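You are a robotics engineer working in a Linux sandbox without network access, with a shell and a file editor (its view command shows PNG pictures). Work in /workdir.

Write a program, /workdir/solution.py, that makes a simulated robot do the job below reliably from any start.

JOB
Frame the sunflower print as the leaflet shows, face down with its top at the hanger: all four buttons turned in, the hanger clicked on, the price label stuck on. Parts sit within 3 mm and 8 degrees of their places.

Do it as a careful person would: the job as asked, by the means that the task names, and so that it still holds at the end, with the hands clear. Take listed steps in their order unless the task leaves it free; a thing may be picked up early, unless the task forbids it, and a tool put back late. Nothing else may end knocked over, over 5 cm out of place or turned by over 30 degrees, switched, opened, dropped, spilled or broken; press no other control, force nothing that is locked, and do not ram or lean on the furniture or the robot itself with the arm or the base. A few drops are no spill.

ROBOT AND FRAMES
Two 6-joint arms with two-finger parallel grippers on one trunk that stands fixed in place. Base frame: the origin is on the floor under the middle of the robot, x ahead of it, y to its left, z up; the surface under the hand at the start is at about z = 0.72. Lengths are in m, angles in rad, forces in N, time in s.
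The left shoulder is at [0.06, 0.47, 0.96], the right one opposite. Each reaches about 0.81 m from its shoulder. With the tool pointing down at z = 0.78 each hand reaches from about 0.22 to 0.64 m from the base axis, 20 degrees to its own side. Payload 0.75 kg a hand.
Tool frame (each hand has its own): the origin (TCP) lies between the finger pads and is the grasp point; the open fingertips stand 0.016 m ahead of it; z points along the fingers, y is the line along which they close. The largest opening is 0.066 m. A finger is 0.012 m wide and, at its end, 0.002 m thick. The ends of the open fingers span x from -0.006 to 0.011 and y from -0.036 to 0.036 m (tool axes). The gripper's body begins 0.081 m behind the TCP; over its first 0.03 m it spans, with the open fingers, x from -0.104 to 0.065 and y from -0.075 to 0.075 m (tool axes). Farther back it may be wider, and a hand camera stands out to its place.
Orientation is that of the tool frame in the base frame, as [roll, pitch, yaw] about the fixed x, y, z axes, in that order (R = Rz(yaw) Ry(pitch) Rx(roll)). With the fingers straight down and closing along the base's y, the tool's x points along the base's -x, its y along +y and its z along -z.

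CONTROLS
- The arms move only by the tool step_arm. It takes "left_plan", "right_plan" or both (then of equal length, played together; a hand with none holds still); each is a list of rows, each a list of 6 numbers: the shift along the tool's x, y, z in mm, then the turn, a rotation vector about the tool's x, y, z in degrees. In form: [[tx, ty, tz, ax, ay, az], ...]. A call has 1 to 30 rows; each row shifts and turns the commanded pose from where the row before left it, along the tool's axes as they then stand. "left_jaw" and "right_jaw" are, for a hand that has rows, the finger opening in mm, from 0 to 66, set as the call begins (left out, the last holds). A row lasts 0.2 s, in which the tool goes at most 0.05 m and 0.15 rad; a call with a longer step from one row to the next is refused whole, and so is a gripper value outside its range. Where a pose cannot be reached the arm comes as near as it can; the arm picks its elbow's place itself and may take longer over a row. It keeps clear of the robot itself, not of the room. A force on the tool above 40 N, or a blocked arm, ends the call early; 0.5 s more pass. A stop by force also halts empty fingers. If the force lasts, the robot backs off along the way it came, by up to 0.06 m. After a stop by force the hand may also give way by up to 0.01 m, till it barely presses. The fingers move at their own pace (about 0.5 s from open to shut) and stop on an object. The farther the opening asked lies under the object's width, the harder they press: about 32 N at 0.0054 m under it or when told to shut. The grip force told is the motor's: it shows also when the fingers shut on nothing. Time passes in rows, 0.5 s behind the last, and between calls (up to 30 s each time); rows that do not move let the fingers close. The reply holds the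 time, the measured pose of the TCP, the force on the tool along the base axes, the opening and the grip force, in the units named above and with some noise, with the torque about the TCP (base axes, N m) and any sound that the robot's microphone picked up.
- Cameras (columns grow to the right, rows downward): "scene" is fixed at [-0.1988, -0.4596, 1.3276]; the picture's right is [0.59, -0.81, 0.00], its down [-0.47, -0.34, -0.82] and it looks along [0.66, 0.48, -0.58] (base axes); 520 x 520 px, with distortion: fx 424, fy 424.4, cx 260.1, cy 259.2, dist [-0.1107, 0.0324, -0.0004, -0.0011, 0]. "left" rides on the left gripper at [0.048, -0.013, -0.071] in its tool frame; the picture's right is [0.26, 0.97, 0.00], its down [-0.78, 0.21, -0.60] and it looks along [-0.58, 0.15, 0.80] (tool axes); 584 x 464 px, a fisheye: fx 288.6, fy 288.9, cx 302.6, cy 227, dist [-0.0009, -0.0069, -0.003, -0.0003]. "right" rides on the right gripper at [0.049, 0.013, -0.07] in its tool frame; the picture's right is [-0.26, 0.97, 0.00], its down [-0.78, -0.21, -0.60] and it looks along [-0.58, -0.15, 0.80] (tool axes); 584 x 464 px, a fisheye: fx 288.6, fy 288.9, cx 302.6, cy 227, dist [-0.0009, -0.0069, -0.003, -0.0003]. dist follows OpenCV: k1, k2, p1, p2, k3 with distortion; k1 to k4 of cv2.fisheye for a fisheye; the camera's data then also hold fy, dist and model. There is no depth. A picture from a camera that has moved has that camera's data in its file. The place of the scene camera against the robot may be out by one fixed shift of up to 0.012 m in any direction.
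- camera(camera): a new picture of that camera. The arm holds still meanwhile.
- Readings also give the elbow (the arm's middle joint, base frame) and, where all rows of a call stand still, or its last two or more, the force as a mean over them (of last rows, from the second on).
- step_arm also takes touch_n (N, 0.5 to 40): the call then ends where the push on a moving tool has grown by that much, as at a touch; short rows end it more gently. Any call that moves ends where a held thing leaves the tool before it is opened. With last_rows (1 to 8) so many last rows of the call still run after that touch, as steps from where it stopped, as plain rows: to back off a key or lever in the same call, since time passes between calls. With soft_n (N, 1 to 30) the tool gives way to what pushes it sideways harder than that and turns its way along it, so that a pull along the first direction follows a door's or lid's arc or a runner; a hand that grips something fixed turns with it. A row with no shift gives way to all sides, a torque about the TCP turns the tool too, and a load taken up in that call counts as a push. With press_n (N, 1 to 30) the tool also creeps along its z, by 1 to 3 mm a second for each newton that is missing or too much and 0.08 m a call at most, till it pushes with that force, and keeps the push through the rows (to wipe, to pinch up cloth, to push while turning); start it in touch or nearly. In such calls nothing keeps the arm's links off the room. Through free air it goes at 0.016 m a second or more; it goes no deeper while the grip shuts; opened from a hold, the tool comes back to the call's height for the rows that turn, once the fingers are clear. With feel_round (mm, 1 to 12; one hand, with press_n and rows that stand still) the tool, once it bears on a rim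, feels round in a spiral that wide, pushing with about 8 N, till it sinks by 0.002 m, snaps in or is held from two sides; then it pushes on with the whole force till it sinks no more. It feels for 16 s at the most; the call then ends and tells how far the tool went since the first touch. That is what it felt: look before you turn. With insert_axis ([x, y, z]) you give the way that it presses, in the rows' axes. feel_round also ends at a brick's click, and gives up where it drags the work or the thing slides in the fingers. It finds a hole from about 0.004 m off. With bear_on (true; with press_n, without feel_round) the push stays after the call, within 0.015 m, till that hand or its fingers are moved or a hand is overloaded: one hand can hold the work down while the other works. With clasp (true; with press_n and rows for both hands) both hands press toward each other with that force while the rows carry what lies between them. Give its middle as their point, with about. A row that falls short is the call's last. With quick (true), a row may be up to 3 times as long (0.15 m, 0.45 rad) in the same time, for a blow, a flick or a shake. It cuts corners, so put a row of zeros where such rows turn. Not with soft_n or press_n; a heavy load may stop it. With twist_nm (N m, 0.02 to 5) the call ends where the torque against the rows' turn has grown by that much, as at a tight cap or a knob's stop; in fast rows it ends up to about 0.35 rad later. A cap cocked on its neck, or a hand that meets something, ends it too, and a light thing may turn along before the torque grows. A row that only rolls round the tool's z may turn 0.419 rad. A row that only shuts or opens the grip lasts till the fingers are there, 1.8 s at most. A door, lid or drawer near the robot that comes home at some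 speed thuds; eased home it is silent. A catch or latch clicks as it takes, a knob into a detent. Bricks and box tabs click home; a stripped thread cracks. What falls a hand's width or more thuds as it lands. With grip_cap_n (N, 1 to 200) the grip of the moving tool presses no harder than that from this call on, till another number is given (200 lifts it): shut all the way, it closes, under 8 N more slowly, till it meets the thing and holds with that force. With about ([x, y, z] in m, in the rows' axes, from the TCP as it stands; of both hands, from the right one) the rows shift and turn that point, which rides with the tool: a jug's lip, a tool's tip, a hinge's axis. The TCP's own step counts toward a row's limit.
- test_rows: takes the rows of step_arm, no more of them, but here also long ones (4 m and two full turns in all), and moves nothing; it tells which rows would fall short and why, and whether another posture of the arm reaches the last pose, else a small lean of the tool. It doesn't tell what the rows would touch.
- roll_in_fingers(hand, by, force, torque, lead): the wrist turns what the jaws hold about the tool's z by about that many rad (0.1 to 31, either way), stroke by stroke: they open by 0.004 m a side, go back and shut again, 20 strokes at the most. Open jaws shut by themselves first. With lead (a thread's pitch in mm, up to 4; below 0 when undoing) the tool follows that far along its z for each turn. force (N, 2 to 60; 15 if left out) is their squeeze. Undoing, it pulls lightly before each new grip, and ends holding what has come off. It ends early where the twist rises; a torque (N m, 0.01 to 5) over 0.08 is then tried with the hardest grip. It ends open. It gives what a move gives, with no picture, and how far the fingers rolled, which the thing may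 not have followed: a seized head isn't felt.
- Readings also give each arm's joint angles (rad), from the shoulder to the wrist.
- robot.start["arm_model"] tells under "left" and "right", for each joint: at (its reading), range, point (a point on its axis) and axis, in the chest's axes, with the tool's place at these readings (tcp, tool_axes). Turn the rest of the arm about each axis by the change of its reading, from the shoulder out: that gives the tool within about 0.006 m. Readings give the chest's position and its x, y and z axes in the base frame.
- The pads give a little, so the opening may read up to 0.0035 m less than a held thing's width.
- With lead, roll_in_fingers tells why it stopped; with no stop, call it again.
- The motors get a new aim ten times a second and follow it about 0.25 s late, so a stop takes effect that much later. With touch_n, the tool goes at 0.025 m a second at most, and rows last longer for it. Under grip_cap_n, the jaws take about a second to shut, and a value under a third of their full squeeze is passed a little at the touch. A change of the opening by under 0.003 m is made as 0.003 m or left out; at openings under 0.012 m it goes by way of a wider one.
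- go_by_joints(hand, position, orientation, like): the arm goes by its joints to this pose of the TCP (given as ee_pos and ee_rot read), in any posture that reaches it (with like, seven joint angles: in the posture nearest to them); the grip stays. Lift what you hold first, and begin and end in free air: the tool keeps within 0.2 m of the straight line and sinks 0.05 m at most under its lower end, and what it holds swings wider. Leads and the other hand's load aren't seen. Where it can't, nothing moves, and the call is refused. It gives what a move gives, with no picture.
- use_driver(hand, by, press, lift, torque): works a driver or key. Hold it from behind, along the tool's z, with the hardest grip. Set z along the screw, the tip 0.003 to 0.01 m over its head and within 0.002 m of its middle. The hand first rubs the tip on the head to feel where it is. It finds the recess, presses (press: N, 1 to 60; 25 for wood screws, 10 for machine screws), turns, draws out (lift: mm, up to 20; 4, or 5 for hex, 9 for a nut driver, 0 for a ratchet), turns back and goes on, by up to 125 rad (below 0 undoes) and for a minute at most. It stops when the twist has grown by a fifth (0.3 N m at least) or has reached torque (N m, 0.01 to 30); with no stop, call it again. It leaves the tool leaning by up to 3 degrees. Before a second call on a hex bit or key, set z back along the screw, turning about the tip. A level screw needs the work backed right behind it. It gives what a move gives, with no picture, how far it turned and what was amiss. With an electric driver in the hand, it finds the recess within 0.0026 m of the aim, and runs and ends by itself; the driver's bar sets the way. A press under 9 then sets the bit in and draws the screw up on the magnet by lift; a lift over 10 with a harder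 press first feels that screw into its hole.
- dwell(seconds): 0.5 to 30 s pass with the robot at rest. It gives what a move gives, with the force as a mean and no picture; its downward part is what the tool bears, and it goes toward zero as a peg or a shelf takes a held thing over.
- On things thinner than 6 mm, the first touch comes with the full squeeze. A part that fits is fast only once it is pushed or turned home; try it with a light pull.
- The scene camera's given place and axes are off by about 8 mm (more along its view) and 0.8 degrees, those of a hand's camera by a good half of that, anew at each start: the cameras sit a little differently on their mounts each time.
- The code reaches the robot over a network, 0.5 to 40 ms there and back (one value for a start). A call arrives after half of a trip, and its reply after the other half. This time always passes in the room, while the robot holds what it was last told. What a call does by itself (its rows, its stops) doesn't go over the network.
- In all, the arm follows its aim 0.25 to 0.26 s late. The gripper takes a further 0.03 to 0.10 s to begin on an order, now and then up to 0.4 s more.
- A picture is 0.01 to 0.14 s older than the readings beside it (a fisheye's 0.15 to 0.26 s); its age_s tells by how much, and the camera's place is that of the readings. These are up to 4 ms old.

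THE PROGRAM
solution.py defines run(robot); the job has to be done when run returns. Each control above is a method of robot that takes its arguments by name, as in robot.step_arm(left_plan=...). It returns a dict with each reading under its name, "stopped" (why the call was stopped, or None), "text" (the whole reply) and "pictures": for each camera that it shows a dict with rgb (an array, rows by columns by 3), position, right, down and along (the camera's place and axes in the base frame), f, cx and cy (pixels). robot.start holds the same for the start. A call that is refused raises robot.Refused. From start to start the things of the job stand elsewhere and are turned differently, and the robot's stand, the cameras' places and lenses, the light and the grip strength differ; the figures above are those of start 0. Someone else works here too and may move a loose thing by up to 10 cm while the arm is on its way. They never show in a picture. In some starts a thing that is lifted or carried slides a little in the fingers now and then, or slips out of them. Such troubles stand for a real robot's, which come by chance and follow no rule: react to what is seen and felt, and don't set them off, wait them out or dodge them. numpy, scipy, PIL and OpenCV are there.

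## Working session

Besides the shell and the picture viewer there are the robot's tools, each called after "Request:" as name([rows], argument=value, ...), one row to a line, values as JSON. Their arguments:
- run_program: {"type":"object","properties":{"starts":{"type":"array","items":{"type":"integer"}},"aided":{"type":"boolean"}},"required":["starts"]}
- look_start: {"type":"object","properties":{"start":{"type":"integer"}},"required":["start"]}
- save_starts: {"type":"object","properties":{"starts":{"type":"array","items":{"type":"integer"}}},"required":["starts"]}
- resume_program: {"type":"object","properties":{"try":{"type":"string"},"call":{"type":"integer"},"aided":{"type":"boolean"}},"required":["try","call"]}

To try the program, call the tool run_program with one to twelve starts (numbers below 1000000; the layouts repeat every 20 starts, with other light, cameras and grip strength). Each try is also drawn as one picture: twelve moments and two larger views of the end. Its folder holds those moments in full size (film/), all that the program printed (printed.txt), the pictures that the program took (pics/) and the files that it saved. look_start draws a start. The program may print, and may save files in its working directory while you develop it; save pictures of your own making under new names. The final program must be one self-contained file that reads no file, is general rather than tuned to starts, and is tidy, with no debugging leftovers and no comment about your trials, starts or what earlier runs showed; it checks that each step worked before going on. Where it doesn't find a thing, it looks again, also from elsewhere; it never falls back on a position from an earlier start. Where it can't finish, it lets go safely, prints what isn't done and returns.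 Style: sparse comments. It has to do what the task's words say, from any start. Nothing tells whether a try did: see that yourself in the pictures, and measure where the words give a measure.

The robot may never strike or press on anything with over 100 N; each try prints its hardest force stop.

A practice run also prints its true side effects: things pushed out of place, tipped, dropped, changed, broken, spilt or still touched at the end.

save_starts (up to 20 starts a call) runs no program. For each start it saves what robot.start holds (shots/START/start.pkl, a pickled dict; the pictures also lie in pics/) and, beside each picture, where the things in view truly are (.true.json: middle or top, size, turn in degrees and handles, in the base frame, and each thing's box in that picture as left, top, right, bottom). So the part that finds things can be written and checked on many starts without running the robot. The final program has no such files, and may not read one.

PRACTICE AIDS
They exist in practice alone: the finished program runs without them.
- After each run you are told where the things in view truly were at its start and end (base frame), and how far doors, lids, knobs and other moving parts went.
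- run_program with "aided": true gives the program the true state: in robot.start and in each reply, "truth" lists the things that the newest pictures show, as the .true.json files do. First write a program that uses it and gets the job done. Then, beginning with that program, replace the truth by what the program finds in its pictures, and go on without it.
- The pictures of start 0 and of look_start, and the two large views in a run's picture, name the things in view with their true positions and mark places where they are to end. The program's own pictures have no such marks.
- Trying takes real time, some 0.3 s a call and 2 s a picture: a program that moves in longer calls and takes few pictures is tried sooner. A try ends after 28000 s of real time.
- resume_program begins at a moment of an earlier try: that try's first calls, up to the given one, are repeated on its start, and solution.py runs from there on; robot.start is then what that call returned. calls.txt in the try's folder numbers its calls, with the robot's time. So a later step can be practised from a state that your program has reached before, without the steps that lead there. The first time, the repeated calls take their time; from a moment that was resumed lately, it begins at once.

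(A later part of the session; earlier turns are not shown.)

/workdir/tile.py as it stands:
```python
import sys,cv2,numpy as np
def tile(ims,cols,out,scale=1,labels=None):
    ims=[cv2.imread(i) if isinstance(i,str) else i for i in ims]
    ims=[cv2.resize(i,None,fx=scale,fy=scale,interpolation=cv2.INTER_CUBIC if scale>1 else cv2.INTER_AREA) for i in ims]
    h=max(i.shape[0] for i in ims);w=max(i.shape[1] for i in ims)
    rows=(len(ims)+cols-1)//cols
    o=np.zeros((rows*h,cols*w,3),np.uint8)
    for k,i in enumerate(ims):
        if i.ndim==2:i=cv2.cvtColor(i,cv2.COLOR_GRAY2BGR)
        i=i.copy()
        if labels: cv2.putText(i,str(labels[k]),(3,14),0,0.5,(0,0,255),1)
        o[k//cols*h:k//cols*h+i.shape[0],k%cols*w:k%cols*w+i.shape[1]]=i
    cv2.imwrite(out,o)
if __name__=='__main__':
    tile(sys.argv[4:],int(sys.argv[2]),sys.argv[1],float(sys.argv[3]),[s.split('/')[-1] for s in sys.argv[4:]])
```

```bash
cd /workdir && cat src/h_*.py; cat src/z_run.py
```

```text
# ---------------------------------------------------------------- the hanger

SEAT = shift(0, -91.6 * MM, 16.2 * MM) @ turn(Z * np.pi)
LYING = [5 * MM, 3 * MM, 5 * MM, 0.02, 0.3, 0.02]
GRIPPED = [0.2 * MM, 1.5 * MM, 1.5 * MM, 0.1, 0.005, 0.005]
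ALL_ROUND = np.arange(0, 360, 10) * DEG


def pinch(lean, half, y, z):
    """The hand's pose on the hanger, closing along its plate and leaning from its z toward its y."""
    return facing(-heading(np.pi / 2, (90 - lean) * DEG), X * half, MM * np.array([0, y, z])) @ shift(*-TIP)


SLANTED = pinch(48, -1, 1.3, 10.2)
TIPPED = [about(9 * MM * Z, X * angle * DEG) @ shift(y=y * MM) for angle in (0, -12, -24, 12) for y in (0, -2.5, 2.5)][1:]


def centred(grip):
    """The nearest pose in the hand that lies squarely between the pads."""
    x, z = Y * np.sign(grip[1, 0]), unit(grip[:3, 2] * (1, 0, 1))
    return facing(z, np.cross(z, x), grip[:3, 3] * (1, 0, 1))


def spot_hanger(hanger, view, centre, radius):
    score, T = search(hanger, [view], centre, radius, ALL_ROUND, 1.5 * MM)
    fits = []
    for half in (0, np.pi):
        hanger.pose = T @ about(-5 * MM * Y, Z * half) @ hanger.ON_SIDE
        fits.append((fit(hanger, [view], LYING, (10, 6, 4, 3, 2, 1.5)), hanger.pose))
    share, T = max(fits, key=lambda option: option[0])
    hanger.pose = flat(*T[:2, 3], yaw_of(T), T[2, 3] - 5 * MM) @ hanger.ON_SIDE
    note('hanger', score, [round(float(f[0]), 2) for f in fits], apply(hanger.pose, 2.5 * MM * Z), yaw_of(hanger.pose) / DEG)
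    keep(view, [hanger])
    tr('picture hanger')
    hanger.known = score > 0.4 and share > 0.55
    return hanger.known


def glints(frame, view):
    """Places on the table with a patch of brass colour, the largest first."""
    xs, ys = np.arange(0.18, 0.65, 2 * MM), np.arange(-0.3, 0.5, 2 * MM)
    plane = np.stack(np.broadcast_arrays(xs[:, None], ys, TABLE + 5 * MM), -1)
    tint = sample(brass(view.colours()) * view.free, view.project(plane))
    tint *= length(plane - view.pose[:3, 3]) < 0.42
    tint *= outside(block(-76, 76, -101, 101, -50, 50), apply(inv(frame.pose), plane)) > 4 * MM
    mass = cv2.GaussianBlur(tint.astype(np.float32), (0, 0), 4)
    peaks = (mass == cv2.dilate(mass, np.ones((21, 21)))) & (mass > 0.06)
    note('glints', (plane[peaks][:, :2] / MM).round().tolist(), mass[peaks].round(2))
    keep(view, [])
    return plane[peaks][np.argsort(-mass[peaks])][:3]


def find_hanger(job, arm):
    hanger = job.hanger
    hanger.known = False
    for spot in ((0.34, 0.22), (0.34, 0.35), (0.45, 0.2), (0.3, 0.05)):
        arm.travel(arm.vantage(np.r_[spot, TABLE] + corners(160, 220, 0), np.pi, 65 * DEG, 0.24), OPEN)
        for place in glints(job.frame, arm.look()):
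            arm.travel(arm.vantage(place + corners(50, 50, 0), np.pi, 65 * DEG, 0.15), OPEN)
            if spot_hanger(hanger, arm.look(), place, 0.03):
                return
    raise Trouble('the hanger was not found')


def pinch_ease(job, arm, T, hold, jaw):
    """How comfortably the hanger is reached where it lies; the fingers may come close to what is around it."""
    down = shift(z=TABLE + 5 * MM - T[2, 3]) @ T @ hold
    return arm.ease([shift(z=0.03) @ down, down], [job.hanger], jaw, margin=-4 * MM)


def take_hanger(job, arm, hold, jaw):
    hanger = job.hanger
    arm.travel(arm.joints(shift(z=0.03) @ hanger.pose @ hold), OPEN, 0.012)
    if not spot_hanger(hanger, arm.look(), hanger.centre, 0.012):
        raise Trouble('the hanger is no longer where it was')
    goal = hanger.pose @ hold
    for height in (0.012, 0):
        arm.line(shift(z=height) @ goal, 0.005, jaw)
        arm.settle(shift(z=height) @ goal, within=0.7 * MM)
    arm.grip(0)
    note('gap', arm.gap / MM)
    if abs(arm.gap - (jaw - 0.016)) > 3 * MM:
        raise Trouble('the fingers missed the hanger')
    arm.load, hanger.home, hanger.known = (hanger, centred(inv(arm.pose) @ hanger.pose)), hanger.pose, False
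    arm.line(shift(z=0.04) @ goal, 0.008, free=False)


def lay_hanger(job, arm, goal):
    down = goal @ inv(arm.load[1])
    arm.travel(arm.joints(shift(z=0.035) @ down), margin=0.012)
    arm.line(shift(z=MM) @ down, 0.006, free=False)
    arm.load = None
    job.hanger.stand(goal)
    arm.grip(arm.gap + 0.016)
    arm.line(shift(z=0.03) @ down)
    arm.grip(OPEN)


def turn_hanger(job, arm):
    """Lay the hanger where it can be taken at a slant."""
    hanger, options = job.hanger, []
    for x, y, yaw, half in itertools.product((0.39, 0.41), (0.15, 0.17), (-90, -75), (1, -1)):
        goal, hold = flat(x, y + job.frame.centre[1], yaw * DEG) @ hanger.ON_SIDE, pinch(90, half, -2.5, 0.75)
        eases = [pinch_ease(job, arm, T, hold, 0.055) for T in (hanger.pose, goal)]
        options.append((min(*eases, pinch_ease(job, arm, goal, SLANTED, 0.037)), goal, hold))
    goal, hold = best(options, hanger.name)
    take_hanger(job, arm, hold, 0.055)
    lay_hanger(job, arm, goal)
    if not spot_hanger(hanger, arm.look(), hanger.centre, 0.02):
        raise Trouble('the hanger did not come to lie as it should')


def beside_seat(job, arm):
    seat = apply(job.frame.pose @ SEAT, corners(50, 20, 5))
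    arm.travel(arm.vantage(seat, yaw_of(job.frame.pose) + 20 * DEG, 35 * DEG, 0.16), OPEN)


def hanger_height(job, arm):
    """How far the hanger stands above its seat, as both cameras see it."""
    frame, hanger = job.frame, job.hanger
    hanger.pose = frame.pose @ SEAT @ shift(z=1.5 * MM)
    own, other = arm.look(), arm.other.look()
    shares = fit_together([frame, hanger], [SNUG, np.repeat([3 * MM, 0.1], 3)], own, other)
    note('placed', np.round(shares, 2), (change(frame.pose @ SEAT, hanger.pose) / MM).round(1))
    trl('picture hanger')
    keep(own, [frame, hanger])
    keep(other, [frame, hanger])
    if min(shares) < 0.4:
        raise Trouble('the hanger is not on its plate')
    return change(frame.pose @ SEAT, hanger.pose)[2]


def insert_hanger(job, arm):
    """Set the pegs into the holes of the frame's plate and let go."""
    frame, hanger = job.frame, job.hanger

    def hand(height):
        return frame.pose @ SEAT @ shift(z=height * MM) @ inv(arm.load[1])

    def lower(height, tries):
        arm.settle(hand(height), apply(arm.load[1], -6 * MM * Z), tries=tries)

    def measure():
        watch(job, arm, GRIPPED, TIPPED, 0.7)
        arm.load = (hanger, centred(arm.load[1]))
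        slipped = change(SLANTED @ shift(*TIP), inv(arm.load[1]) @ shift(*TIP))
        note('slipped', (slipped / MM).round(1))
        if length(slipped[:3]) > 5 * MM or length(slipped[3:]) > 15 * DEG:
            raise Trouble('the hanger has slid in the fingers')

    arm.snapped = arm.other.snapped = False
    arm.travel(arm.joints(hand(30)), margin=0.012)
    check_frame(job, arm)
    beside_seat(job, arm.other)
    measure()
    for _ in range(8):
        floor = arm.floor.copy()
        arm.line(hand(12), 0.004)
        for height in (12, 8):
            lower(height, 10)
            measure()
        for height in (5, 2):
            lower(height, 5)
        measure()
        arm.floor = floor
        note('to seat', (change(frame.pose @ SEAT, hanger.pose) / MM).round(1))
        if change(frame.pose @ SEAT, hanger.pose)[2] < 4.3 * MM:
            break
    else:
        raise Trouble('the pegs did not find their holes')
    arm.load = None
    arm.grip(0.05)
    arm.line(shift(z=0.035) @ arm.pose, 0.006)
    arm.grip(OPEN)
    if hanger_height(job, arm) > 4.3 * MM:
        raise Trouble('the pegs are not in their holes')


def set_hanger(job):
    hanger, arm = job.hanger, job.left
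    place_frame(job, HANGING, 18, 20)
    try:
        if not arm.load:
            find_hanger(job, arm)
            if pinch_ease(job, arm, hanger.pose, SLANTED, 0.037) < 0.1:
                turn_hanger(job, arm)
            take_hanger(job, arm, SLANTED, 0.037)
            checkpoint(job, 'hanger_taken')
        insert_hanger(job, arm)
    finally:
        if arm.load:
            arm.line(shift(z=0.02) @ arm.pose, free=False)
            lay_hanger(job, arm, hanger.home)


def click_hanger(job):
    dab(job, [apply(SEAT, 11 * MM * Z)], 0.012, range(10, 46, 5)).park()
    trl('picture hanger')
    if not job.left.snapped:
        raise Trouble('the hanger did not click')


# ---------------------------------------------------------------- the whole job

def attempt(job, step, *things):
    """Do a step. If it goes wrong, draw back, look where the frame is now, and do it again."""
    for tries_left in (3, 2, 1, 0):
        try:
            return step(job, *things)
        except (Trouble, ValueError, IndexError, np.linalg.LinAlgError) as trouble:
            note('TROUBLE', step.__name__, trouble, '' if isinstance(trouble, Trouble) else traceback.format_exc())
            if not tries_left:
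                raise Trouble(trouble) from trouble
            print('Trying again, since %s.' % trouble)
        withdraw(job)
        if job.frame.known:
            with suppress(Trouble):
                find_frame(job, job.empty_hands[0])
            withdraw(job)


def look_over(job):
    """Look at the finished frame with each camera, and see to any button that does not show as turned in."""
    frame, hanger, doubtful, hung = job.frame, job.hanger, list(job.buttons), False
    for arm in job.arms:
        view = find_frame(job, arm)
        arm.park()
        hanger.pose = frame.pose @ SEAT
        hung |= fit(hanger, [view], np.repeat([MM, 0.02], 3)) > 0.3
        note('hung', hung, fit(hanger, [view], np.repeat([MM, 0.02], 3)))
        for button in doubtful[:]:
            with suppress(Trouble):
                if button_angle(frame, button, view) > ENOUGH - 2 * DEG:
                    doubtful.remove(button)
    for button in doubtful:
        turn_button(job, button)
    if not hung:
        raise Trouble('the hanger is not seen on the frame')


def let_go(job):
    """Lower whatever is held until it rests, open the fingers and take the hands aside."""
    for arm in job.arms:
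        if arm.load:
            with suppress(Trouble):
                thing, grip = arm.load
                if thing in job.sheets:
                    arm.travel(arm.joints(job.frame.pose @ laying(job.frame, thing, offset=Z * 0.035) @ inv(grip)))
                    arm.line(shift(z=-0.032) @ arm.pose, free=False)
                    let_down(job, arm)
                elif thing is job.hanger:
                    lay_hanger(job, arm, thing.home)
                else:
                    arm.travel(arm.joints(shift(z=0.03) @ arm.source))
                    arm.line(arm.source, free=False)
            arm.load = None
    withdraw(job)


def agenda(job):
    """The steps in their order: what each is part of, what does it, and what that is given."""
    steps = [('finding the parts', survey), ('squaring the frame', place_frame, FILLING, 12, 5)]
    for sheet in job.sheets:
        laid = 'laying in the ' + sheet.name
        steps += [(laid, bring_sheet, sheet), (laid, seat_sheet, sheet), ('tidying up', put_back, sheet)]
    steps += [('turning in the ' + button.name, turn_button, button) for button in job.buttons]
    steps += [('clicking on the hanger', step) for step in (set_hanger, click_hanger)]
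    steps += [('sticking on the label', step) for step in (set_label, press_label, check_label)]
    return steps + [('the last check', look_over)]


def run(robot):
    job = Job(robot)
    steps = agenda(job)
    for k, (_, step, *things) in enumerate(steps):
        try:
            attempt(job, step, *things)
            checkpoint(job, 'step%d' % k)
        except Trouble as trouble:
            if step is put_back:
                print('Going on, though %s.' % trouble)
                withdraw(job)
                continue
            let_go(job)
            print('Stopped, since %s. Not done: %s.' % (trouble, ', '.join(dict.fromkeys(s[0] for s in steps[k:]))))
            return
    print('The print is framed.')
```

```bash
cd /workdir && for s in 103_start234 104_start243 104_start247; do echo "== $s"; ls runs/$s/pics | grep png | tr '\n' ' ' | tail -c 1200; echo; done; head -c 600 runs/103_start234/calls.txt; cat crop.py; cat from.sh; cat build.sh
```

```text
== 103_start234
 089_left.png 090_right.png 093_left.png 094_right.png 102_left.png 103_right.png 106_left.png 107_right.png 117_left.png 118_right.png 123_right.png 135_right.png 136_left.png 143_right.png 144_left.png 149_right.png 150_left.png 152_right.png 153_left.png 162_right.png 163_left.png 167_left.png 182_left.png 183_right.png 191_left.png 192_right.png 194_left.png 195_right.png 197_left.png 198_right.png 206_left.png 207_right.png 211_right.png 230_right.png 231_left.png 234_right.png 235_left.png 237_right.png 238_left.png 240_right.png 241_left.png 249_right.png 250_left.png 253_right.png 265_right.png 270_left.png 287_left.png 291_right.png 304_right.png 309_right.png 321_right.png 324_left.png 343_left.png 348_left.png 355_left.png 359_left.png 361_left.png 365_left.png 371_left.png 374_left.png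 376_left.png 378_left.png 398_left.png 401_left.png 414_left.png 417_left.png 418_right.png 424_left.png 425_right.png 436_left.png 437_right.png 445_left.png 446_right.png 450_left.png 451_right.png 455_right.png 468_right.png 470_right.png 478_right.png 493_right.png 496_right.png 497_left.png 498_left.png 502_left.png 506_left.png 509_right.png 557_right.png 560_left.png 564_right.png 
== 104_start243
083_left.png 084_right.png 087_left.png 088_right.png 091_left.png 092_right.png 095_left.png 096_right.png 106_left.png 107_right.png 111_right.png 124_right.png 125_left.png 128_right.png 129_left.png 133_right.png 134_left.png 136_right.png 137_left.png 147_right.png 148_left.png 152_left.png 164_left.png 165_right.png 167_left.png 168_right.png 177_left.png 178_right.png 180_left.png 181_right.png 190_left.png 191_right.png 195_right.png 214_right.png 215_left.png 222_right.png 223_left.png 227_right.png 228_left.png 230_right.png 231_left.png 240_right.png 241_left.png 246_left.png 257_left.png 261_right.png 272_right.png 277_right.png 293_right.png 297_left.png 307_left.png 313_left.png 319_left.png 323_left.png 325_left.png 328_left.png 333_left.png 336_left.png 338_left.png 340_left.png 362_left.png 364_left.png 388_left.png 391_left.png 392_right.png 403_left.png 404_right.png 415_left.png 416_right.png 423_left.png 424_right.png 428_left.png 429_right.png 434_right.png 445_right.png 447_right.png 458_right.png 474_right.png 478_right.png 479_left.png 488_left.png 491_right.png 493_right.png 498_left.png 501_right.png 504_right.png 509_left.png 512_right.png 514_right.png 
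== 104_start247
95_left.png 096_right.png 100_left.png 101_right.png 111_left.png 112_right.png 114_left.png 115_right.png 125_left.png 126_right.png 130_right.png 143_right.png 144_left.png 150_right.png 151_left.png 156_right.png 157_left.png 159_right.png 160_left.png 169_right.png 170_left.png 175_left.png 195_left.png 196_right.png 201_left.png 202_right.png 207_left.png 208_right.png 210_left.png 211_right.png 220_left.png 221_right.png 225_right.png 234_right.png 239_right.png 259_right.png 260_left.png 269_right.png 270_left.png 275_right.png 276_left.png 278_right.png 279_left.png 288_right.png 289_left.png 292_right.png 299_right.png 303_left.png 318_left.png 321_right.png 336_right.png 340_right.png 359_right.png 362_left.png 381_left.png 387_left.png 392_left.png 396_left.png 398_left.png 402_left.png 408_left.png 413_left.png 415_left.png 419_left.png 439_left.png 442_left.png 443_right.png 456_left.png 457_right.png 461_left.png 462_right.png 473_left.png 474_right.png 478_left.png 479_right.png 483_right.png 495_right.png 497_right.png 508_right.png 524_right.png 528_right.png 529_left.png 530_left.png 533_left.png 537_left.png 541_right.png 601_right.png 606_left.png 611_right.png 
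1 0.8 s go_by_joints
2 1.5 s go_by_joints
3 6.8 s step_arm
4 9.7 s step_arm
5 9.8 s camera
6 16.0 s step_arm
7 16.0 s camera
8 23.1 s step_arm
9 29.2 s step_arm
10 29.2 s camera
11 35.6 s step_arm
12 35.6 s camera
13 39.6 s step_arm
14 39.6 s camera
15 46.1 s step_arm
16 46.1 s camera
17 50.9 s step_arm
18 50.9 s camera
19 56.3 s step_arm
20 56.3 s camera
21 58.9 s step_arm
22 64.0 s step_arm
23 64.0 s camera
24 70.7 s step_arm
25 70.7 s camera
26 75.5 s step_arm
27 75.5 s camera
28 80.1 s step_arm
29 80.1 s camera
30 87.2 s step_arm
31 92.1 s step_arm
32 92.1 s camera
33 99.7 s step_arm
34 10import sys, glob, cv2, numpy as np
from tile import tile
# crop.py x0 y0 x1 y1 scale cols files...
x0,y0,x1,y1=map(int,sys.argv[1:5]); s=float(sys.argv[5]); cols=int(sys.argv[6])
fs=[f for p in sys.argv[7:] for f in sorted(glob.glob(p))]
ims=[cv2.resize(cv2.imread(f)[y0:y1,x0:x1],None,fx=s,fy=s,interpolation=cv2.INTER_CUBIC) for f in fs]
tile(ims,cols,'/workdir/v/a.png',1,[f.split('/')[1][:12]+' '+f.split('/')[-1][:3] for f in fs])
#!/bin/bash
# from.sh run checkpoint first last
cd /workdir
./build.sh from
echo "RUN, CP, FIRST, LAST = '$1', '$2', $3, $4" >> solution.py
grep "dumped $2\$" runs/$1/notes.txt
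#!/bin/bash
# build.sh [experiment]
cd /workdir
if [ -n "$1" ]; then cat src/[a-z]*.py dev/dbg.py dev/$1.py > solution.py; else python strip.py; fi
python -m py_compile solution.py
```

```bash
cd /workdir && python crop.py 0 0 584 464 0.62 5 runs/103_start234/pics/{355,359,361,365,371}_left.png runs/104_start243/pics/{319,323,325,328,333}_left.png runs/104_start247/pics/{392,396,398,402,408}_left.png
```

```text
(no output)
```

View /workdir/v/a.png

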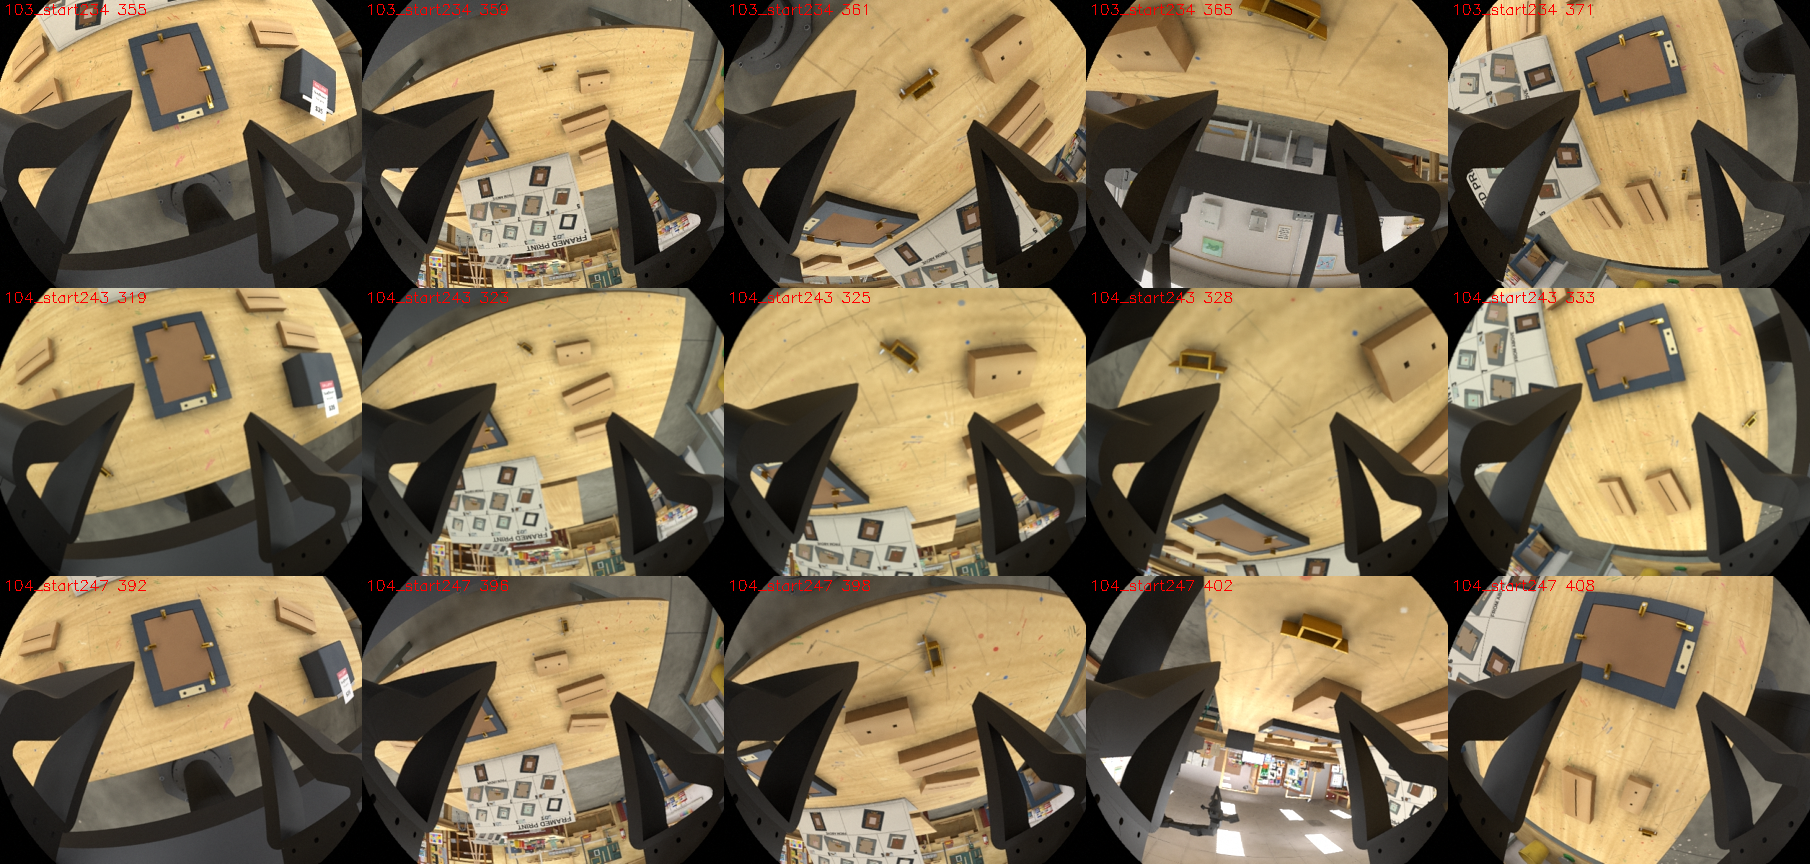

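```bash
cd /workdir && cat dev/dbg.py dev/full.py dev/from.py dev/pin2.py && ./build.sh full && sed -n 445,480p runs/104_start243/calls.txt
```

```text
# ---- development only
import pickle, time
np.set_printoptions(precision=4, suppress=True, linewidth=170)
LOGF = []
def note(*a):
    t = ' '.join('%.3f' % x if isinstance(x, (float, np.floating)) else str(x) for x in a)
    LOGF.append(t)
    if ROBOT: ROBOT[0].flush(t)
    else: print(t)
ROBOT = []
class Spy:
    def __init__(s, robot):
        s.r = robot; s.start = robot.start; s.Refused = robot.Refused; s.calls = 0; s.truth = {}; s.last = robot.start; s.t = robot.start.get('time', 0); s.f = open('notes.txt', 'w'); ROBOT[:] = [s]; s.take(robot.start)
    def flush(s, t): s.f.write('[%d %.0fs] %s\n' % (s.calls, s.t, t)); s.f.flush()
    def take(s, r):
        s.t = r.get('time', s.t)
        for th in r.get('truth') or []:
            n = th['name']
            if n == 'sheet holder':
                near = [k for k, t in s.truth.items() if k.startswith(n) and length(np.subtract(t['centre'], th['centre'])[:2]) < 0.05]
                n = near[0] if near else n + str(len(s.truth))
            old = s.truth.get(n)
            if old and length(np.subtract(old['centre'], th['centre'])) > 0.012 and 'button' not in n: s.flush('  moved %s %s %s -> %s %s tilt %s' % (n, old['centre'], old.get('yaw'), th['centre'], th.get('yaw'), th.get('tilt'))) if hasattr(s, 'f') else 0
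            s.truth[n] = th
    def __getattr__(s, n):
        f = getattr(s.r, n)
        def g(*a, **k):
            r = f(*a, **k); s.calls += 1; s.take(r)
            if n != 'camera': s.prev, s.last = s.last, r
            if r.get('stopped'): s.flush('STOPPED ' + str(r['stopped'])[:150])
            if 'out of reach' in r.get('text', '') and n != 'test_rows': s.flush('SHORT ' + r['text'][r['text'].index('out of reach'):][:150])
            for l in r.get('text', '').splitlines():
                if l.startswith('heard'): s.flush('SOUND ' + l[:100])
            return r
        return g
def tr(*names):
    for n in names:
        t = ROBOT[0].truth.get(n)
        note('  truth', n, t and {k: t[k] for k in ('centre', 'yaw', 'tilt', 'foot_top_z', 'now') if k in t})
class Pk(pickle.Pickler):
    def persistent_id(s, o):
        if isinstance(o, Spy): return 'robot'
        if isinstance(o, (type, type(note))) and globals().get(o.__name__) is o and o.__module__ == Spy.__module__: return 'c:' + o.__name__
    def reducer_override(s, o):
        if globals().get(type(o).__name__) is type(o) and type(o).__module__ == Spy.__module__:
            d = dict(o.__dict__)
            if isinstance(o, View): d['rgb'] = np.clip(d['rgb'].round(), 0, 255).astype(np.uint8) if d['arm'] is None else d['rgb'].astype(np.float16)
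            import copyreg
            return copyreg._reconstructor, (type(o), object, None), d
        return NotImplemented
class Upk(pickle.Unpickler):
    def persistent_load(s, p): return (ROBOT[0] if ROBOT else None) if p == 'robot' else globals()[p[2:]]
def dump(o, name):
    with open(name + '.pkl', 'wb') as f: Pk(f).dump(o)
    if ROBOT: note('dumped', name)
def undump(path):
    return Upk(open(path, 'rb')).load()
def fix(views):
    for v in views: v.rgb = v.rgb.astype(np.float32)
    return views
LAGS = []
_play = Arm.play
def play(self, aims, jaw=None):
    q0 = self.q; r = _play(self, aims, jaw)
    LAGS.append((self.side, q0, np.array(aims), self.q, ROBOT[0].last.get(self.side + '_ft_force') if ROBOT else 0)); return r
Arm.play = play
import copy
KEPT = []
def keep(view, things):
    v = copy.copy(view); v.arm = None
    KEPT.append((v, [copy.copy(t) for t in things], len(LOGF)))
    for t in KEPT[-1][1]:
        if hasattr(t, 'filled'): t.filled = list(t.filled)
def checkpoint(job, name):
    dump((job, ROBOT[0].calls, ROBOT[0].truth), name)
def restore(path):
    job, ROBOT[0].calls, ROBOT[0].truth = undump(path); return job
def experiment(body):
    def run(robot):
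        robot = Spy(robot)
        try: body(robot)
        except Exception as e:
            note('CRASH', type(e).__name__, e, [(f.name, f.lineno) for f in traceback.extract_tb(e.__traceback__)][2:])
        finally: dump(KEPT, 'kept'); dump(LAGS, 'lags')
    return run
def trh(sheet):
    hs = [t for n, t in ROBOT[0].truth.items() if n.startswith('sheet holder')]
    if not hs: return
    t = min(hs, key=lambda t: length(np.array(t['centre'])[:2] - sheet.holder.pose[:2, 3]))
    note('  holder', t['centre'], t['yaw'], t['tilt'])
def trl(name='price label'):
    if name not in ROBOT[0].truth: return
    h, f = ROBOT[0].truth[name], ROBOT[0].truth['picture frame']
    note('  true in frame', name, (apply(inv(flat(*f['centre'][:2], f['yaw'] * DEG)), h['centre']) / MM).round(1), h['yaw'] - f['yaw'], h['tilt'], h['foot_top_z'], f['centre'], f['yaw'])
def extra(r): return [l for l in r['text'].split('\n') if l[:4] not in ('left', 'righ', 'ches', 'time', 'stop')]
_settle = Arm.settle
def settle(self, goal, point=TIP, *a, **k):
    _settle(self, goal, point, *a, **k); note('settle', length(apply(goal, point) - apply(self.pose, point)) / MM)
Arm.settle = settle
import traceback
_run = run
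@experiment
def run(robot):
    _run(robot)
    note('END')
@experiment
def run(robot):
    job = restore('/workdir/runs/%s/%s.pkl' % (RUN, CP))
    steps = agenda(job)
    for k, (_, step, *things) in list(enumerate(steps))[FIRST:LAST + 1]:
        attempt(job, step, *things)
        checkpoint(job, 'step%d' % k)
    note('END')
@experiment
def run(robot):
    job = restore('/workdir/runs/%s/label_taken.pkl' % RUN); arm = job.right; left = job.left
    arm.read(robot.start); left.read(robot.start); arm.load = None
    label = job.label
    tab = apply(label.pose, MM * np.array([0, -18, 14]))
    if SIDE:
        left.travel(left.vantage(tab, yaw_of(label.pose) + SIDE * DEG, 15 * DEG, 0.13, margin=0.008), OPEN, 0.008)
    def shot():
        keep(arm.look(), [])
        if SIDE: keep(left.look(), [])
        tr('price label')
    shot()
    for k in JAWS:
        arm.read(robot.step_arm(right_plan=[[0] * 6] * 3, right_jaw=k)); note(arm.gap / MM)
        shot()
445 953.7 s step_arm
446 959.2 s step_arm
447 959.2 s camera
448 964.7 s step_arm
449 968.3 s step_arm
450 968.3 s camera
451 973.4 s step_arm
452 973.4 s camera
453 974.6 s step_arm
454 976.5 s step_arm
455 981.3 s step_arm
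456 986.8 s step_arm
457 986.9 s camera
458 992.3 s step_arm
459 995.7 s step_arm
460 995.7 s camera
461 1000.7 s step_arm
462 1000.8 s camera
463 1001.9 s step_arm
464 1003.9 s step_arm
465 1008.6 s step_arm
```

```bash
cd /workdir && python crop.py 100 0 500 330 1.1 4 runs/104_start243/pics/{447,458,474,493}_right.png runs/104_start247/pics/{497,508,524}_right.png runs/103_start234/pics/478_right.png
```

```text
(no output)
```

View /workdir/v/a.png

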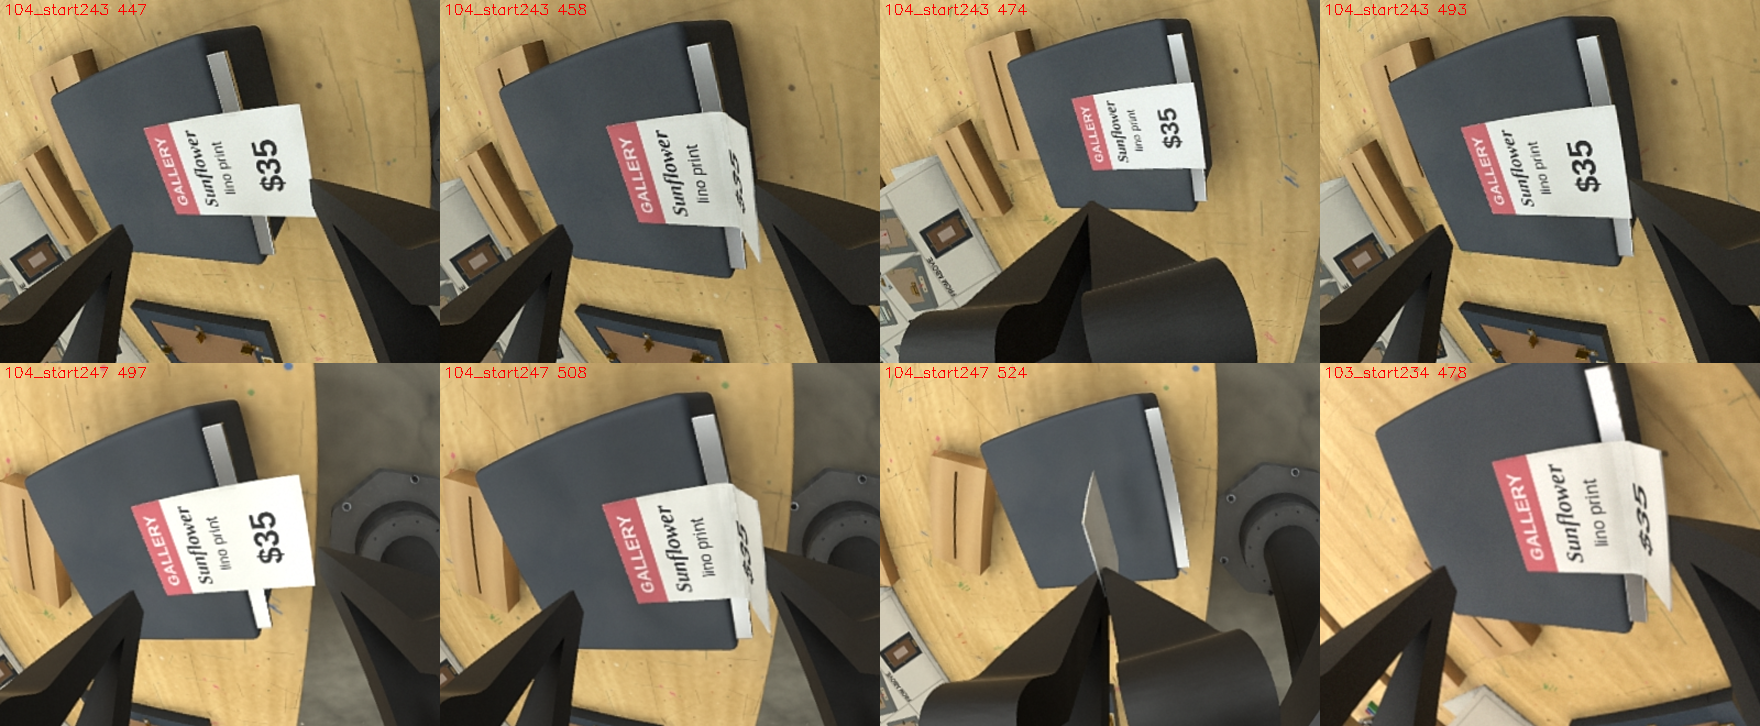

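Request:
run_program(starts=[243], aided=true)

```text
start 243: the program ran to its end; ended at 1047 s after 504 calls; force stops 0; side effects: none; picture: runs/105_start243/film.png
truly, at the start (base frame, m): picture frame middle [0.437, 0.022, 0.728], turned -121.0 degrees; glass pane middle [0.461, 0.318, 0.802], turned -76.0 degrees; window mat middle [0.485, -0.331, 0.802], turned -99.0 degrees; sunflower print middle [0.61, 0.33, 0.802], turned -85.0 degrees; backing board middle [0.601, -0.265, 0.802], turned -89.0 degrees; price label middle [0.316, -0.295, 0.795], turned -93.0 degrees; picture hanger middle [0.308, 0.197, 0.725], turned -143.0 degrees; label feeder middle [0.361, -0.297, 0.757], turned -93.0 degrees; sheet holder middle [0.483, -0.331, 0.731], turned -99.0 degrees; sheet holder middle [0.601, -0.265, 0.731], turned -89.0 degrees; top turn button middle [0.337, 0.023, 0.741], turned to 0.0 degrees (shut 0.0, open 90.0); right turn button middle [0.404, -0.028, 0.741], turned to 0.0 degrees (shut 0.0, open 90.0); left turn button middle [0.47, 0.073, 0.741], turned to 0.0 degrees (shut 0.0, open 90.0); bottom turn button middle [0.521, -0.005, 0.741], turned to 0.0 degrees (shut 0.0, open 90.0); hanger block middle [0.34, 0.29, 0.729], turned -90.0 degrees; framing leaflet middle [0.763, -0.096, 0.853], turned -93.0 degrees
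truly, at the end (base frame, m): picture frame middle [0.474, -0.011, 0.728], turned -91.0 degrees; backing board middle [0.474, -0.01, 0.733], turned -91.0 degrees; price label middle [0.475, -0.011, 0.735], turned -91.0 degrees; picture hanger middle [0.382, -0.01, 0.738], turned 89.0 degrees; label feeder middle [0.361, -0.297, 0.757], turned -93.0 degrees; hanger block middle [0.34, 0.29, 0.729], turned -90.0 degrees; sheet holder middle [0.461, 0.318, 0.731], turned -75.0 degrees; sheet holder middle [0.484, -0.332, 0.731], turned -100.0 degrees; sheet holder middle [0.609, 0.33, 0.731], turned -85.0 degrees; sheet holder middle [0.598, -0.266, 0.731], turned -88.0 degrees; top turn button middle [0.397, -0.052, 0.741], turned to 90.0 degrees (shut 0.0, open 90.0); right turn button middle [0.461, -0.062, 0.741], turned to 90.0 degrees (shut 0.0, open 90.0)
truly, parts that move: top turn button turns from 0 (shut) to 90 (open) degrees: 0 at the start, 0 to 90 on the way, 90 at the end; right turn button turns from 0 (shut) to 90 (open) degrees: 0 at the start, 0 to 90 on the way, 90 at the end; left turn button turns from 0 (shut) to 90 (open) degrees: 0 at the start, 0 to 90 on the way, 90 at the end; bottom turn button turns from 0 (shut) to 90 (open) degrees: 0 at the start, 0 to 90 on the way, 90 at the end
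The print is framed.
```

```bash
cd /workdir && ls src && cat src/c_*.py
```

```text
a_geom.py
b_arm.py
c_vision.py
d_things.py
e_job.py
f_sheets.py
g_buttons.py
h_hanger.py
i_label.py
z_run.py


# ---------------------------------------------------------------- seeing

WOOD = np.array([225.0, 188.0, 120.0])
SIGHT = unit((-0.24, 0.0, 1.0))
FINGER_LINES = MM * np.array([[(8.9, 0.01, 16.2), (-1.1, -0.21, 15.75)], [(-0.77, -0.35, 17.7), (-23.0, 5.83, -43.3)],
                              [(16.64, 20.18, -26.3), (7.74, 1.19, 17.7)]])


def camera_pose(picture):
    u, _, v = np.linalg.svd(np.c_[picture['right'], picture['down'], picture['along']])
    return pose(u @ v, picture['position'])


def sample(image, uv):
    flat_uv = uv.reshape(-1, uv.shape[-2], 2).astype(np.float32)
    out = cv2.remap(image, flat_uv, None, cv2.INTER_LINEAR, borderMode=cv2.BORDER_REPLICATE)
    return out.reshape(uv.shape[:-1] + image.shape[2:])


def ramp(value, low, high):
    return np.clip((value - low) / (high - low), 0, 1)


def strung(a, b, step=3 * MM, trim=0.04):
    """Points along an edge, and its direction at each."""
    s = np.linspace(trim, 1 - trim, max(int(length(b - a) / step), 3))[:, None]
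    return a + s * (b - a), np.tile(unit(b - a), (len(s), 1))


def shadowed(P, eye, solids):
    """Which points are hidden from the eye by upright blocks."""
    low, high = (np.array([part[k, k, k] for part in solids]) for k in (0, 1))
    ray = np.where(np.abs(eye - P) < 1e-9, 1e-9, eye - P)[:, None]
    a, b = (low + 2e-4 - P[:, None]) / ray, (high - 2e-4 - P[:, None]) / ray
    enter, leave = np.minimum(a, b).max(2), np.maximum(a, b).min(2)
    return ((leave > np.maximum(enter, 0)) & (enter < 1)).any(1)


class View:
    """A picture from a hand's fisheye camera, with its colours set by those of the table."""

    def __init__(self, arm, picture):
        self.arm = arm
        self.focal = np.array([picture['f'], picture.get('fy', picture['f'])])
        self.centre = np.array([picture['cx'], picture['cy']])
        self.bend = np.r_[picture['dist'][3::-1], 1.0]
        self.raw = backward(arm.shoulder, camera_pose(picture) @ inv(arm.lens))
        self.gap = arm.gap
        self.rival = arm.other.solids()
        self.rgb = np.asarray(picture['rgb'], np.float32)
        self.place()
        self.balance()

    def balance(self):
        """The colour cast is learnt from the camera's first pictures; the brightness is set anew for each."""
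        arm, smooth = self.arm, cv2.GaussianBlur(self.rgb, (0, 0), 2)[self.free] + 1
        r, g, b = np.log(smooth / np.median(arm.casts or [WOOD], axis=0)).T
        slack, burnt = 1 if arm.casts else 2.2, smooth[:, 0] > 248
        wood = (np.abs(b - g) < 0.16 * slack) & ((np.abs(r - g) < 0.07 * slack) | burnt) & (smooth[:, 1] > 110)
        if (wood & ~burnt).sum() > 15000 and len(arm.casts) < 7:
            colour = np.median(smooth[wood & ~burnt], axis=0)
            arm.casts.append(colour / colour[1])
        if wood.sum() > 4000:
            arm.level = np.median(smooth[wood, 1])
        cast = np.median(arm.casts or [WOOD], axis=0)
        self.rgb *= np.float32(WOOD / cast * cast[1] / arm.level)

    def place(self):
        arm = self.arm
        q = self.raw + arm.offset
        self.pose = forward(arm.shoulder, q) @ arm.mount
        rows, columns = self.rgb.shape[:2]
        mask = np.zeros((rows, columns), np.uint8)
        cv2.circle(mask, (columns // 2, rows // 2), columns // 2, 1, -1)
        mask[:4] = mask[-4:] = mask[:, :4] = mask[:, -4:] = 0
        own = [apply(arm.at(q), part) for part in hand_solids(self.gap)[:6]]
        for part in own + self.rival:
            P = apply(inv(self.pose), skin(part, 0.01))
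            P = P[P[:, 2] > 0.2 * length(P)]
            if len(P) > 3:
                cv2.fillConvexPoly(mask, cv2.convexHull(self.pixels(P).round().astype(np.int32)), 0)
        self.free = cv2.erode(mask, np.ones((5, 5), np.uint8)) > 0

    def colours(self):
        """Brightness relative to the table, and the logarithms of red and blue over green."""
        r, g, b = np.moveaxis(cv2.GaussianBlur(self.rgb, (0, 0), 1) + 4, -1, 0)
        return g / WOOD[1], np.log(r / g), np.log(b / g)

    def pixels(self, P):
        side = np.hypot(P[..., 0], P[..., 1]) + 1e-12
        angle = np.arctan2(side, P[..., 2])
        radius = angle * np.polyval(self.bend, np.minimum(angle ** 2, 2.5))
        return P[..., :2] * (radius / side)[..., None] * self.focal + self.centre

    def project(self, P):
        return self.pixels(apply(inv(self.pose), P))

    def sees(self, uv):
        return sample(self.free.astype(np.float32), uv) > 0.99

    def crossings(self, image, P, D, sign, reach):
        """Find the edges near the camera-frame points P, running along D, that brighten to the side given by sign."""
        uv = self.pixels(P)
        along = unit(self.pixels(P + D * MM) - uv)
        across = along[:, ::-1] * (1, -1)
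        s = np.arange(-reach - 1.5, reach + 1.6, 0.5)
        line = uv[:, None] + s[:, None] * across[:, None]
        profile = sum(sample(image, line + k * along[:, None]) for k in (-1.2, 0, 1.2)) / 3
        rise = (profile[:, 4:] - profile[:, :-4]) * sign[:, None]
        peak = (rise[:, 1:-1] >= rise[:, :-2]) & (rise[:, 1:-1] > rise[:, 2:])
        worth = peak * np.sqrt(np.maximum(rise[:, 1:-1], 0)) * (1 - 0.4 * (s[3:-3] / reach) ** 2)
        row, k = np.arange(len(uv)), worth.argmax(1)
        a, b, c = rise[row, k], rise[row, k + 1], rise[row, k + 2]
        at = s[k + 3] + 0.25 * np.clip((a - c) / np.minimum(a - 2 * b + c, -1e-6), -1, 1)
        return uv, across, at, b * (worth[row, k] > 0)

    def equations(self, image, T, P, D, sign, reach, faint):
        """Normal equations for a step of the camera-frame pose T toward the edges seen, and the share that fits."""
        C = apply(T, P)
        uv, across, at, rise = self.crossings(image, C, D @ T[:3, :3].T, sign, reach)
        slope = np.stack([((self.pixels(C + 1e-5 * e) - uv) * across).sum(1) for e in T[:3, :3].T], 1) / 1e-5
        J = np.c_[slope, np.cross(P, slope)]
        weight = ramp(rise, faint, 4 * faint) / (1 + (at / max(reach / 4, 0.5)) ** 2)
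        return J.T @ (J * weight[:, None]), J.T @ (at * weight), (rise > faint) & (np.abs(at) < 1)

    def clues(self, thing, reach, blockers=()):
        T = inv(self.pose) @ thing.pose
        eye = inv(T)[:3, 3]
        P, D, sign = thing.edges(eye)
        if not len(P):
            return np.zeros((6, 6)), np.zeros(6), np.zeros(0, bool)
        keep = ~shadowed(P, eye, thing.solids) & self.sees(self.pixels(apply(T, P)))
        for other in blockers:
            if other is not thing:
                B = inv(other.pose) @ thing.pose
                keep &= ~shadowed(apply(B, P), apply(B, eye), other.solids)
        if keep.sum() < 6:
            return np.zeros((6, 6)), np.zeros(6), np.zeros(0, bool)
        image = self.rgb @ np.float32(thing.shade(eye))
        return self.equations(image, T, P[keep], D[keep], sign[keep], reach, thing.faint)


def fit(thing, views, spread, reaches=(6, 4, 3, 2, 2), blockers=()):
    """Move the thing's pose onto its edges in the views. Returns the share of them that are seen where they belong."""
    start, prior = thing.pose, np.diag(np.asarray(spread, float) ** -2)
    for reach in np.repeat(reaches, 2):
        A, b, hits = zip(*(view.clues(thing, reach, blockers) for view in views))
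        thing.firmness = sum(A) + prior
        thing.pose = nudge(thing.pose, np.linalg.solve(thing.firmness, sum(b) - prior @ change(start, thing.pose)))
    hits = np.concatenate(hits)
    return hits.sum() / max(len(hits), thing.least)


def likeliest(fits):
    """Of fits that begin with their shares, the best; the first, which is the expected one, wins a near tie."""
    return max(fits, key=lambda option: np.sum(option[0]) + 0.05 * (option is fits[0]))


def fit_together(things, spreads, own, other, reaches=(10, 6, 4, 3, 2, 1.5)):
    """Fit things in the views of both hands. The other hand's camera is placed by what it sees."""
    n, origin = len(things), things[0].pose
    starts, eye, drift = [thing.pose for thing in things], other.pose, np.zeros(6)
    prior = np.diag(np.concatenate([*spreads, np.repeat([3 * MM, 0.01], 3)]) ** -2)
    for reach in np.repeat(reaches, 2):
        A, hits = prior.copy(), [[] for _ in things]
        b = -prior @ np.concatenate([change(T, thing.pose) for T, thing in zip(starts, things)] + [drift])
        for (k, thing), view in itertools.product(enumerate(things), (own, other)):
            J = np.eye(6, 6 * n + 6, 6 * k)
            J[:, -6:] = adjoint(inv(thing.pose) @ origin) * (view is other)
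            firmness, pull, hit = view.clues(thing, reach, things)
            A, b = A + J.T @ firmness @ J, b + J.T @ pull
            hits[k].extend(hit)
        steps = np.linalg.solve(A, b).reshape(-1, 6)
        for thing, step in zip(things, steps):
            thing.pose = nudge(thing.pose, step)
        drift += steps[-1]
        other.pose = origin @ inv(nudge(origin, drift)) @ eye
    return [sum(hit) / max(len(hit), thing.least) for hit, thing in zip(hits, things)]


def search(thing, views, centre, radius, yaws, grid=3 * MM, seen=0.25):
    """Best place on the table for the thing's pattern of coloured marks, and how well it scores from 0 to 1."""
    P, weight = thing.marks()
    border = int(length(P[:, :2]).max() / grid) + 2
    nx, ny = (2 * int(r / grid) + 1 for r in np.broadcast_to(radius, 2))
    xs, ys = (c + grid * (np.arange(n + 2 * border) - border - n // 2) for c, n in zip(centre, (nx, ny)))
    tints = [np.dstack([thing.tint(view.colours()) * view.free, view.free]).astype(np.float32) for view in views]
    layers = {}
    for z in set(P[:, 2]):
        plane = np.stack(np.broadcast_arrays(xs[:, None], ys, TABLE + z), -1)
        layers[z] = sum(sample(tint, view.project(plane)) for tint, view in zip(tints, views))
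    best = (-1.0, None)
    for yaw in yaws:
        cells = np.rint(apply(turn(Z * yaw), P)[:, :2] / grid).astype(int) + border
        sums = np.zeros((2, nx, ny, 2), np.float32)
        for (i, j), z, w in zip(cells, P[:, 2], weight):
            sums[int(w < 0)] += abs(w) * layers[z][i:i + nx, j:j + ny]
        enough = seen * len(views) * np.array([weight[weight > 0].sum(), -weight[weight < 0].sum()])
        share = sums[..., 0] / np.maximum(sums[..., 1], enough[:, None, None])
        score = cv2.GaussianBlur(share[0] - share[1], (3, 3), 0)
        i, j = np.unravel_index(score.argmax(), score.shape)
        if score[i, j] > best[0]:
            best = (score[i, j], flat(xs[i + border], ys[j + border], yaw))
    return best


def finger_mount(arm, views):
    """Where the camera sits relative to the fingers, from their outline in the mean of several pictures."""
    view = views[-1]
    image = 16 * np.sqrt(np.mean([v.rgb.mean(2) for v in views], axis=0))
    lines = [strung(*((line + Y * view.gap / 2) * (1, s, 1)), step=1.5 * MM) + (-s,)
             for s in (1, -1) for line in FINGER_LINES]
    P, D = (np.concatenate([line[k] for line in lines]) for k in (0, 1))
    sign = np.concatenate([[line[2]] * len(line[0]) for line in lines])
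    start = inv(shift(-2 * MM, 0, 2 * MM) @ arm.lens)
    steps = MM * np.array(list(itertools.product(np.arange(-18, 19, 1.5), range(-15, 16), np.arange(-21, 22, 1.5))))
    C = apply(start, P[::3] + steps[:, None])
    uv = view.pixels(C)
    across = unit(view.pixels(C + D[::3] @ start[:3, :3].T * MM) - uv)[..., ::-1] * (1, -1) * sign[::3, None]
    smooth = cv2.GaussianBlur(image, (0, 0), 1.5)
    contrast = np.sqrt(np.maximum(sample(smooth, uv + 2.5 * across) - sample(smooth, uv - 2.5 * across), 0))
    T = start @ shift(*steps[contrast.mean(1).argmax()])
    prior = np.diag(np.repeat([5 * MM, 0.1 * DEG], 3) ** -2)
    for reach in (6, 6, 4, 3, 2, 2):
        A, b, hits = view.equations(image, T, P, D, sign, reach, 6)
        T = nudge(T, np.linalg.solve(A + prior, b - prior @ change(start, T)))
    note('fingers', hits.mean(), change(arm.lens, inv(T)) / MM)
    if hits.mean() < 0.6:
        raise Trouble('the %s camera does not make out its fingers' % arm.side)
    return inv(T)


def calibrate(arms, sightings, frame):
    """Set the joint offsets, camera mounts and the frame's place that best explain the sightings of the frame.
    Returns the largest error left, in standard deviations."""
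    spread = np.r_[np.tile(np.repeat([0.02, 5 * MM], 6), 2), 0.1, 0.1, 0.3]
    slack = np.diag(np.repeat([0.4 * MM, 1.5 * MM], 3) ** 2)
    roots = [np.linalg.cholesky(np.linalg.inv(slack + np.linalg.inv(firmness))).T for *_, firmness in sightings]

    def unpack(x):
        return ({arm: (x[12 * k:12 * k + 6], nudge(arm.lens, x[12 * k + 6:12 * k + 12])) for k, arm in enumerate(arms)},
                flat(*frame.centre[:2] + x[24:26], yaw_of(frame.pose) + x[26]))

    def errors(x):
        model, place = unpack(x)
        out = [root @ change(seen, inv(forward(arm.shoulder, raw + model[arm][0]) @ model[arm][1]) @ place)
               for root, (arm, raw, seen, _) in zip(roots, sightings)]
        for arm in arms:
            if arm.outline is not None:
                out.append(change(np.eye(4), model[arm][1] @ inv(arm.outline)) / np.repeat([1 * MM, 6 * MM], 3))
        return np.array(out)

    x = np.zeros(len(spread))
    for k in range(6):
        e = errors(x)
        J = np.stack([(errors(x + 1e-6 * d) - e) / 1e-6 for d in np.eye(len(x))], -1)
        weight = 1 / np.sqrt(1 + (length(e)[:, None] / 5) ** 2 * (k > 1))
        J, e = (J * weight[..., None]).reshape(-1, len(x)), (e * weight).ravel()
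        x -= np.linalg.solve(J.T @ J + np.diag(spread ** -2), J.T @ e + x * spread ** -2)
    worst = length(errors(x)).max()
    note('calibrated', length(errors(x)).round(1))
    model, frame.pose = unpack(x)
    for arm in arms:
        arm.offset, arm.mount = model[arm]
        if arm.outline is not None:
            arm.fingers = arm.mount @ inv(arm.outline)
    return worst
```

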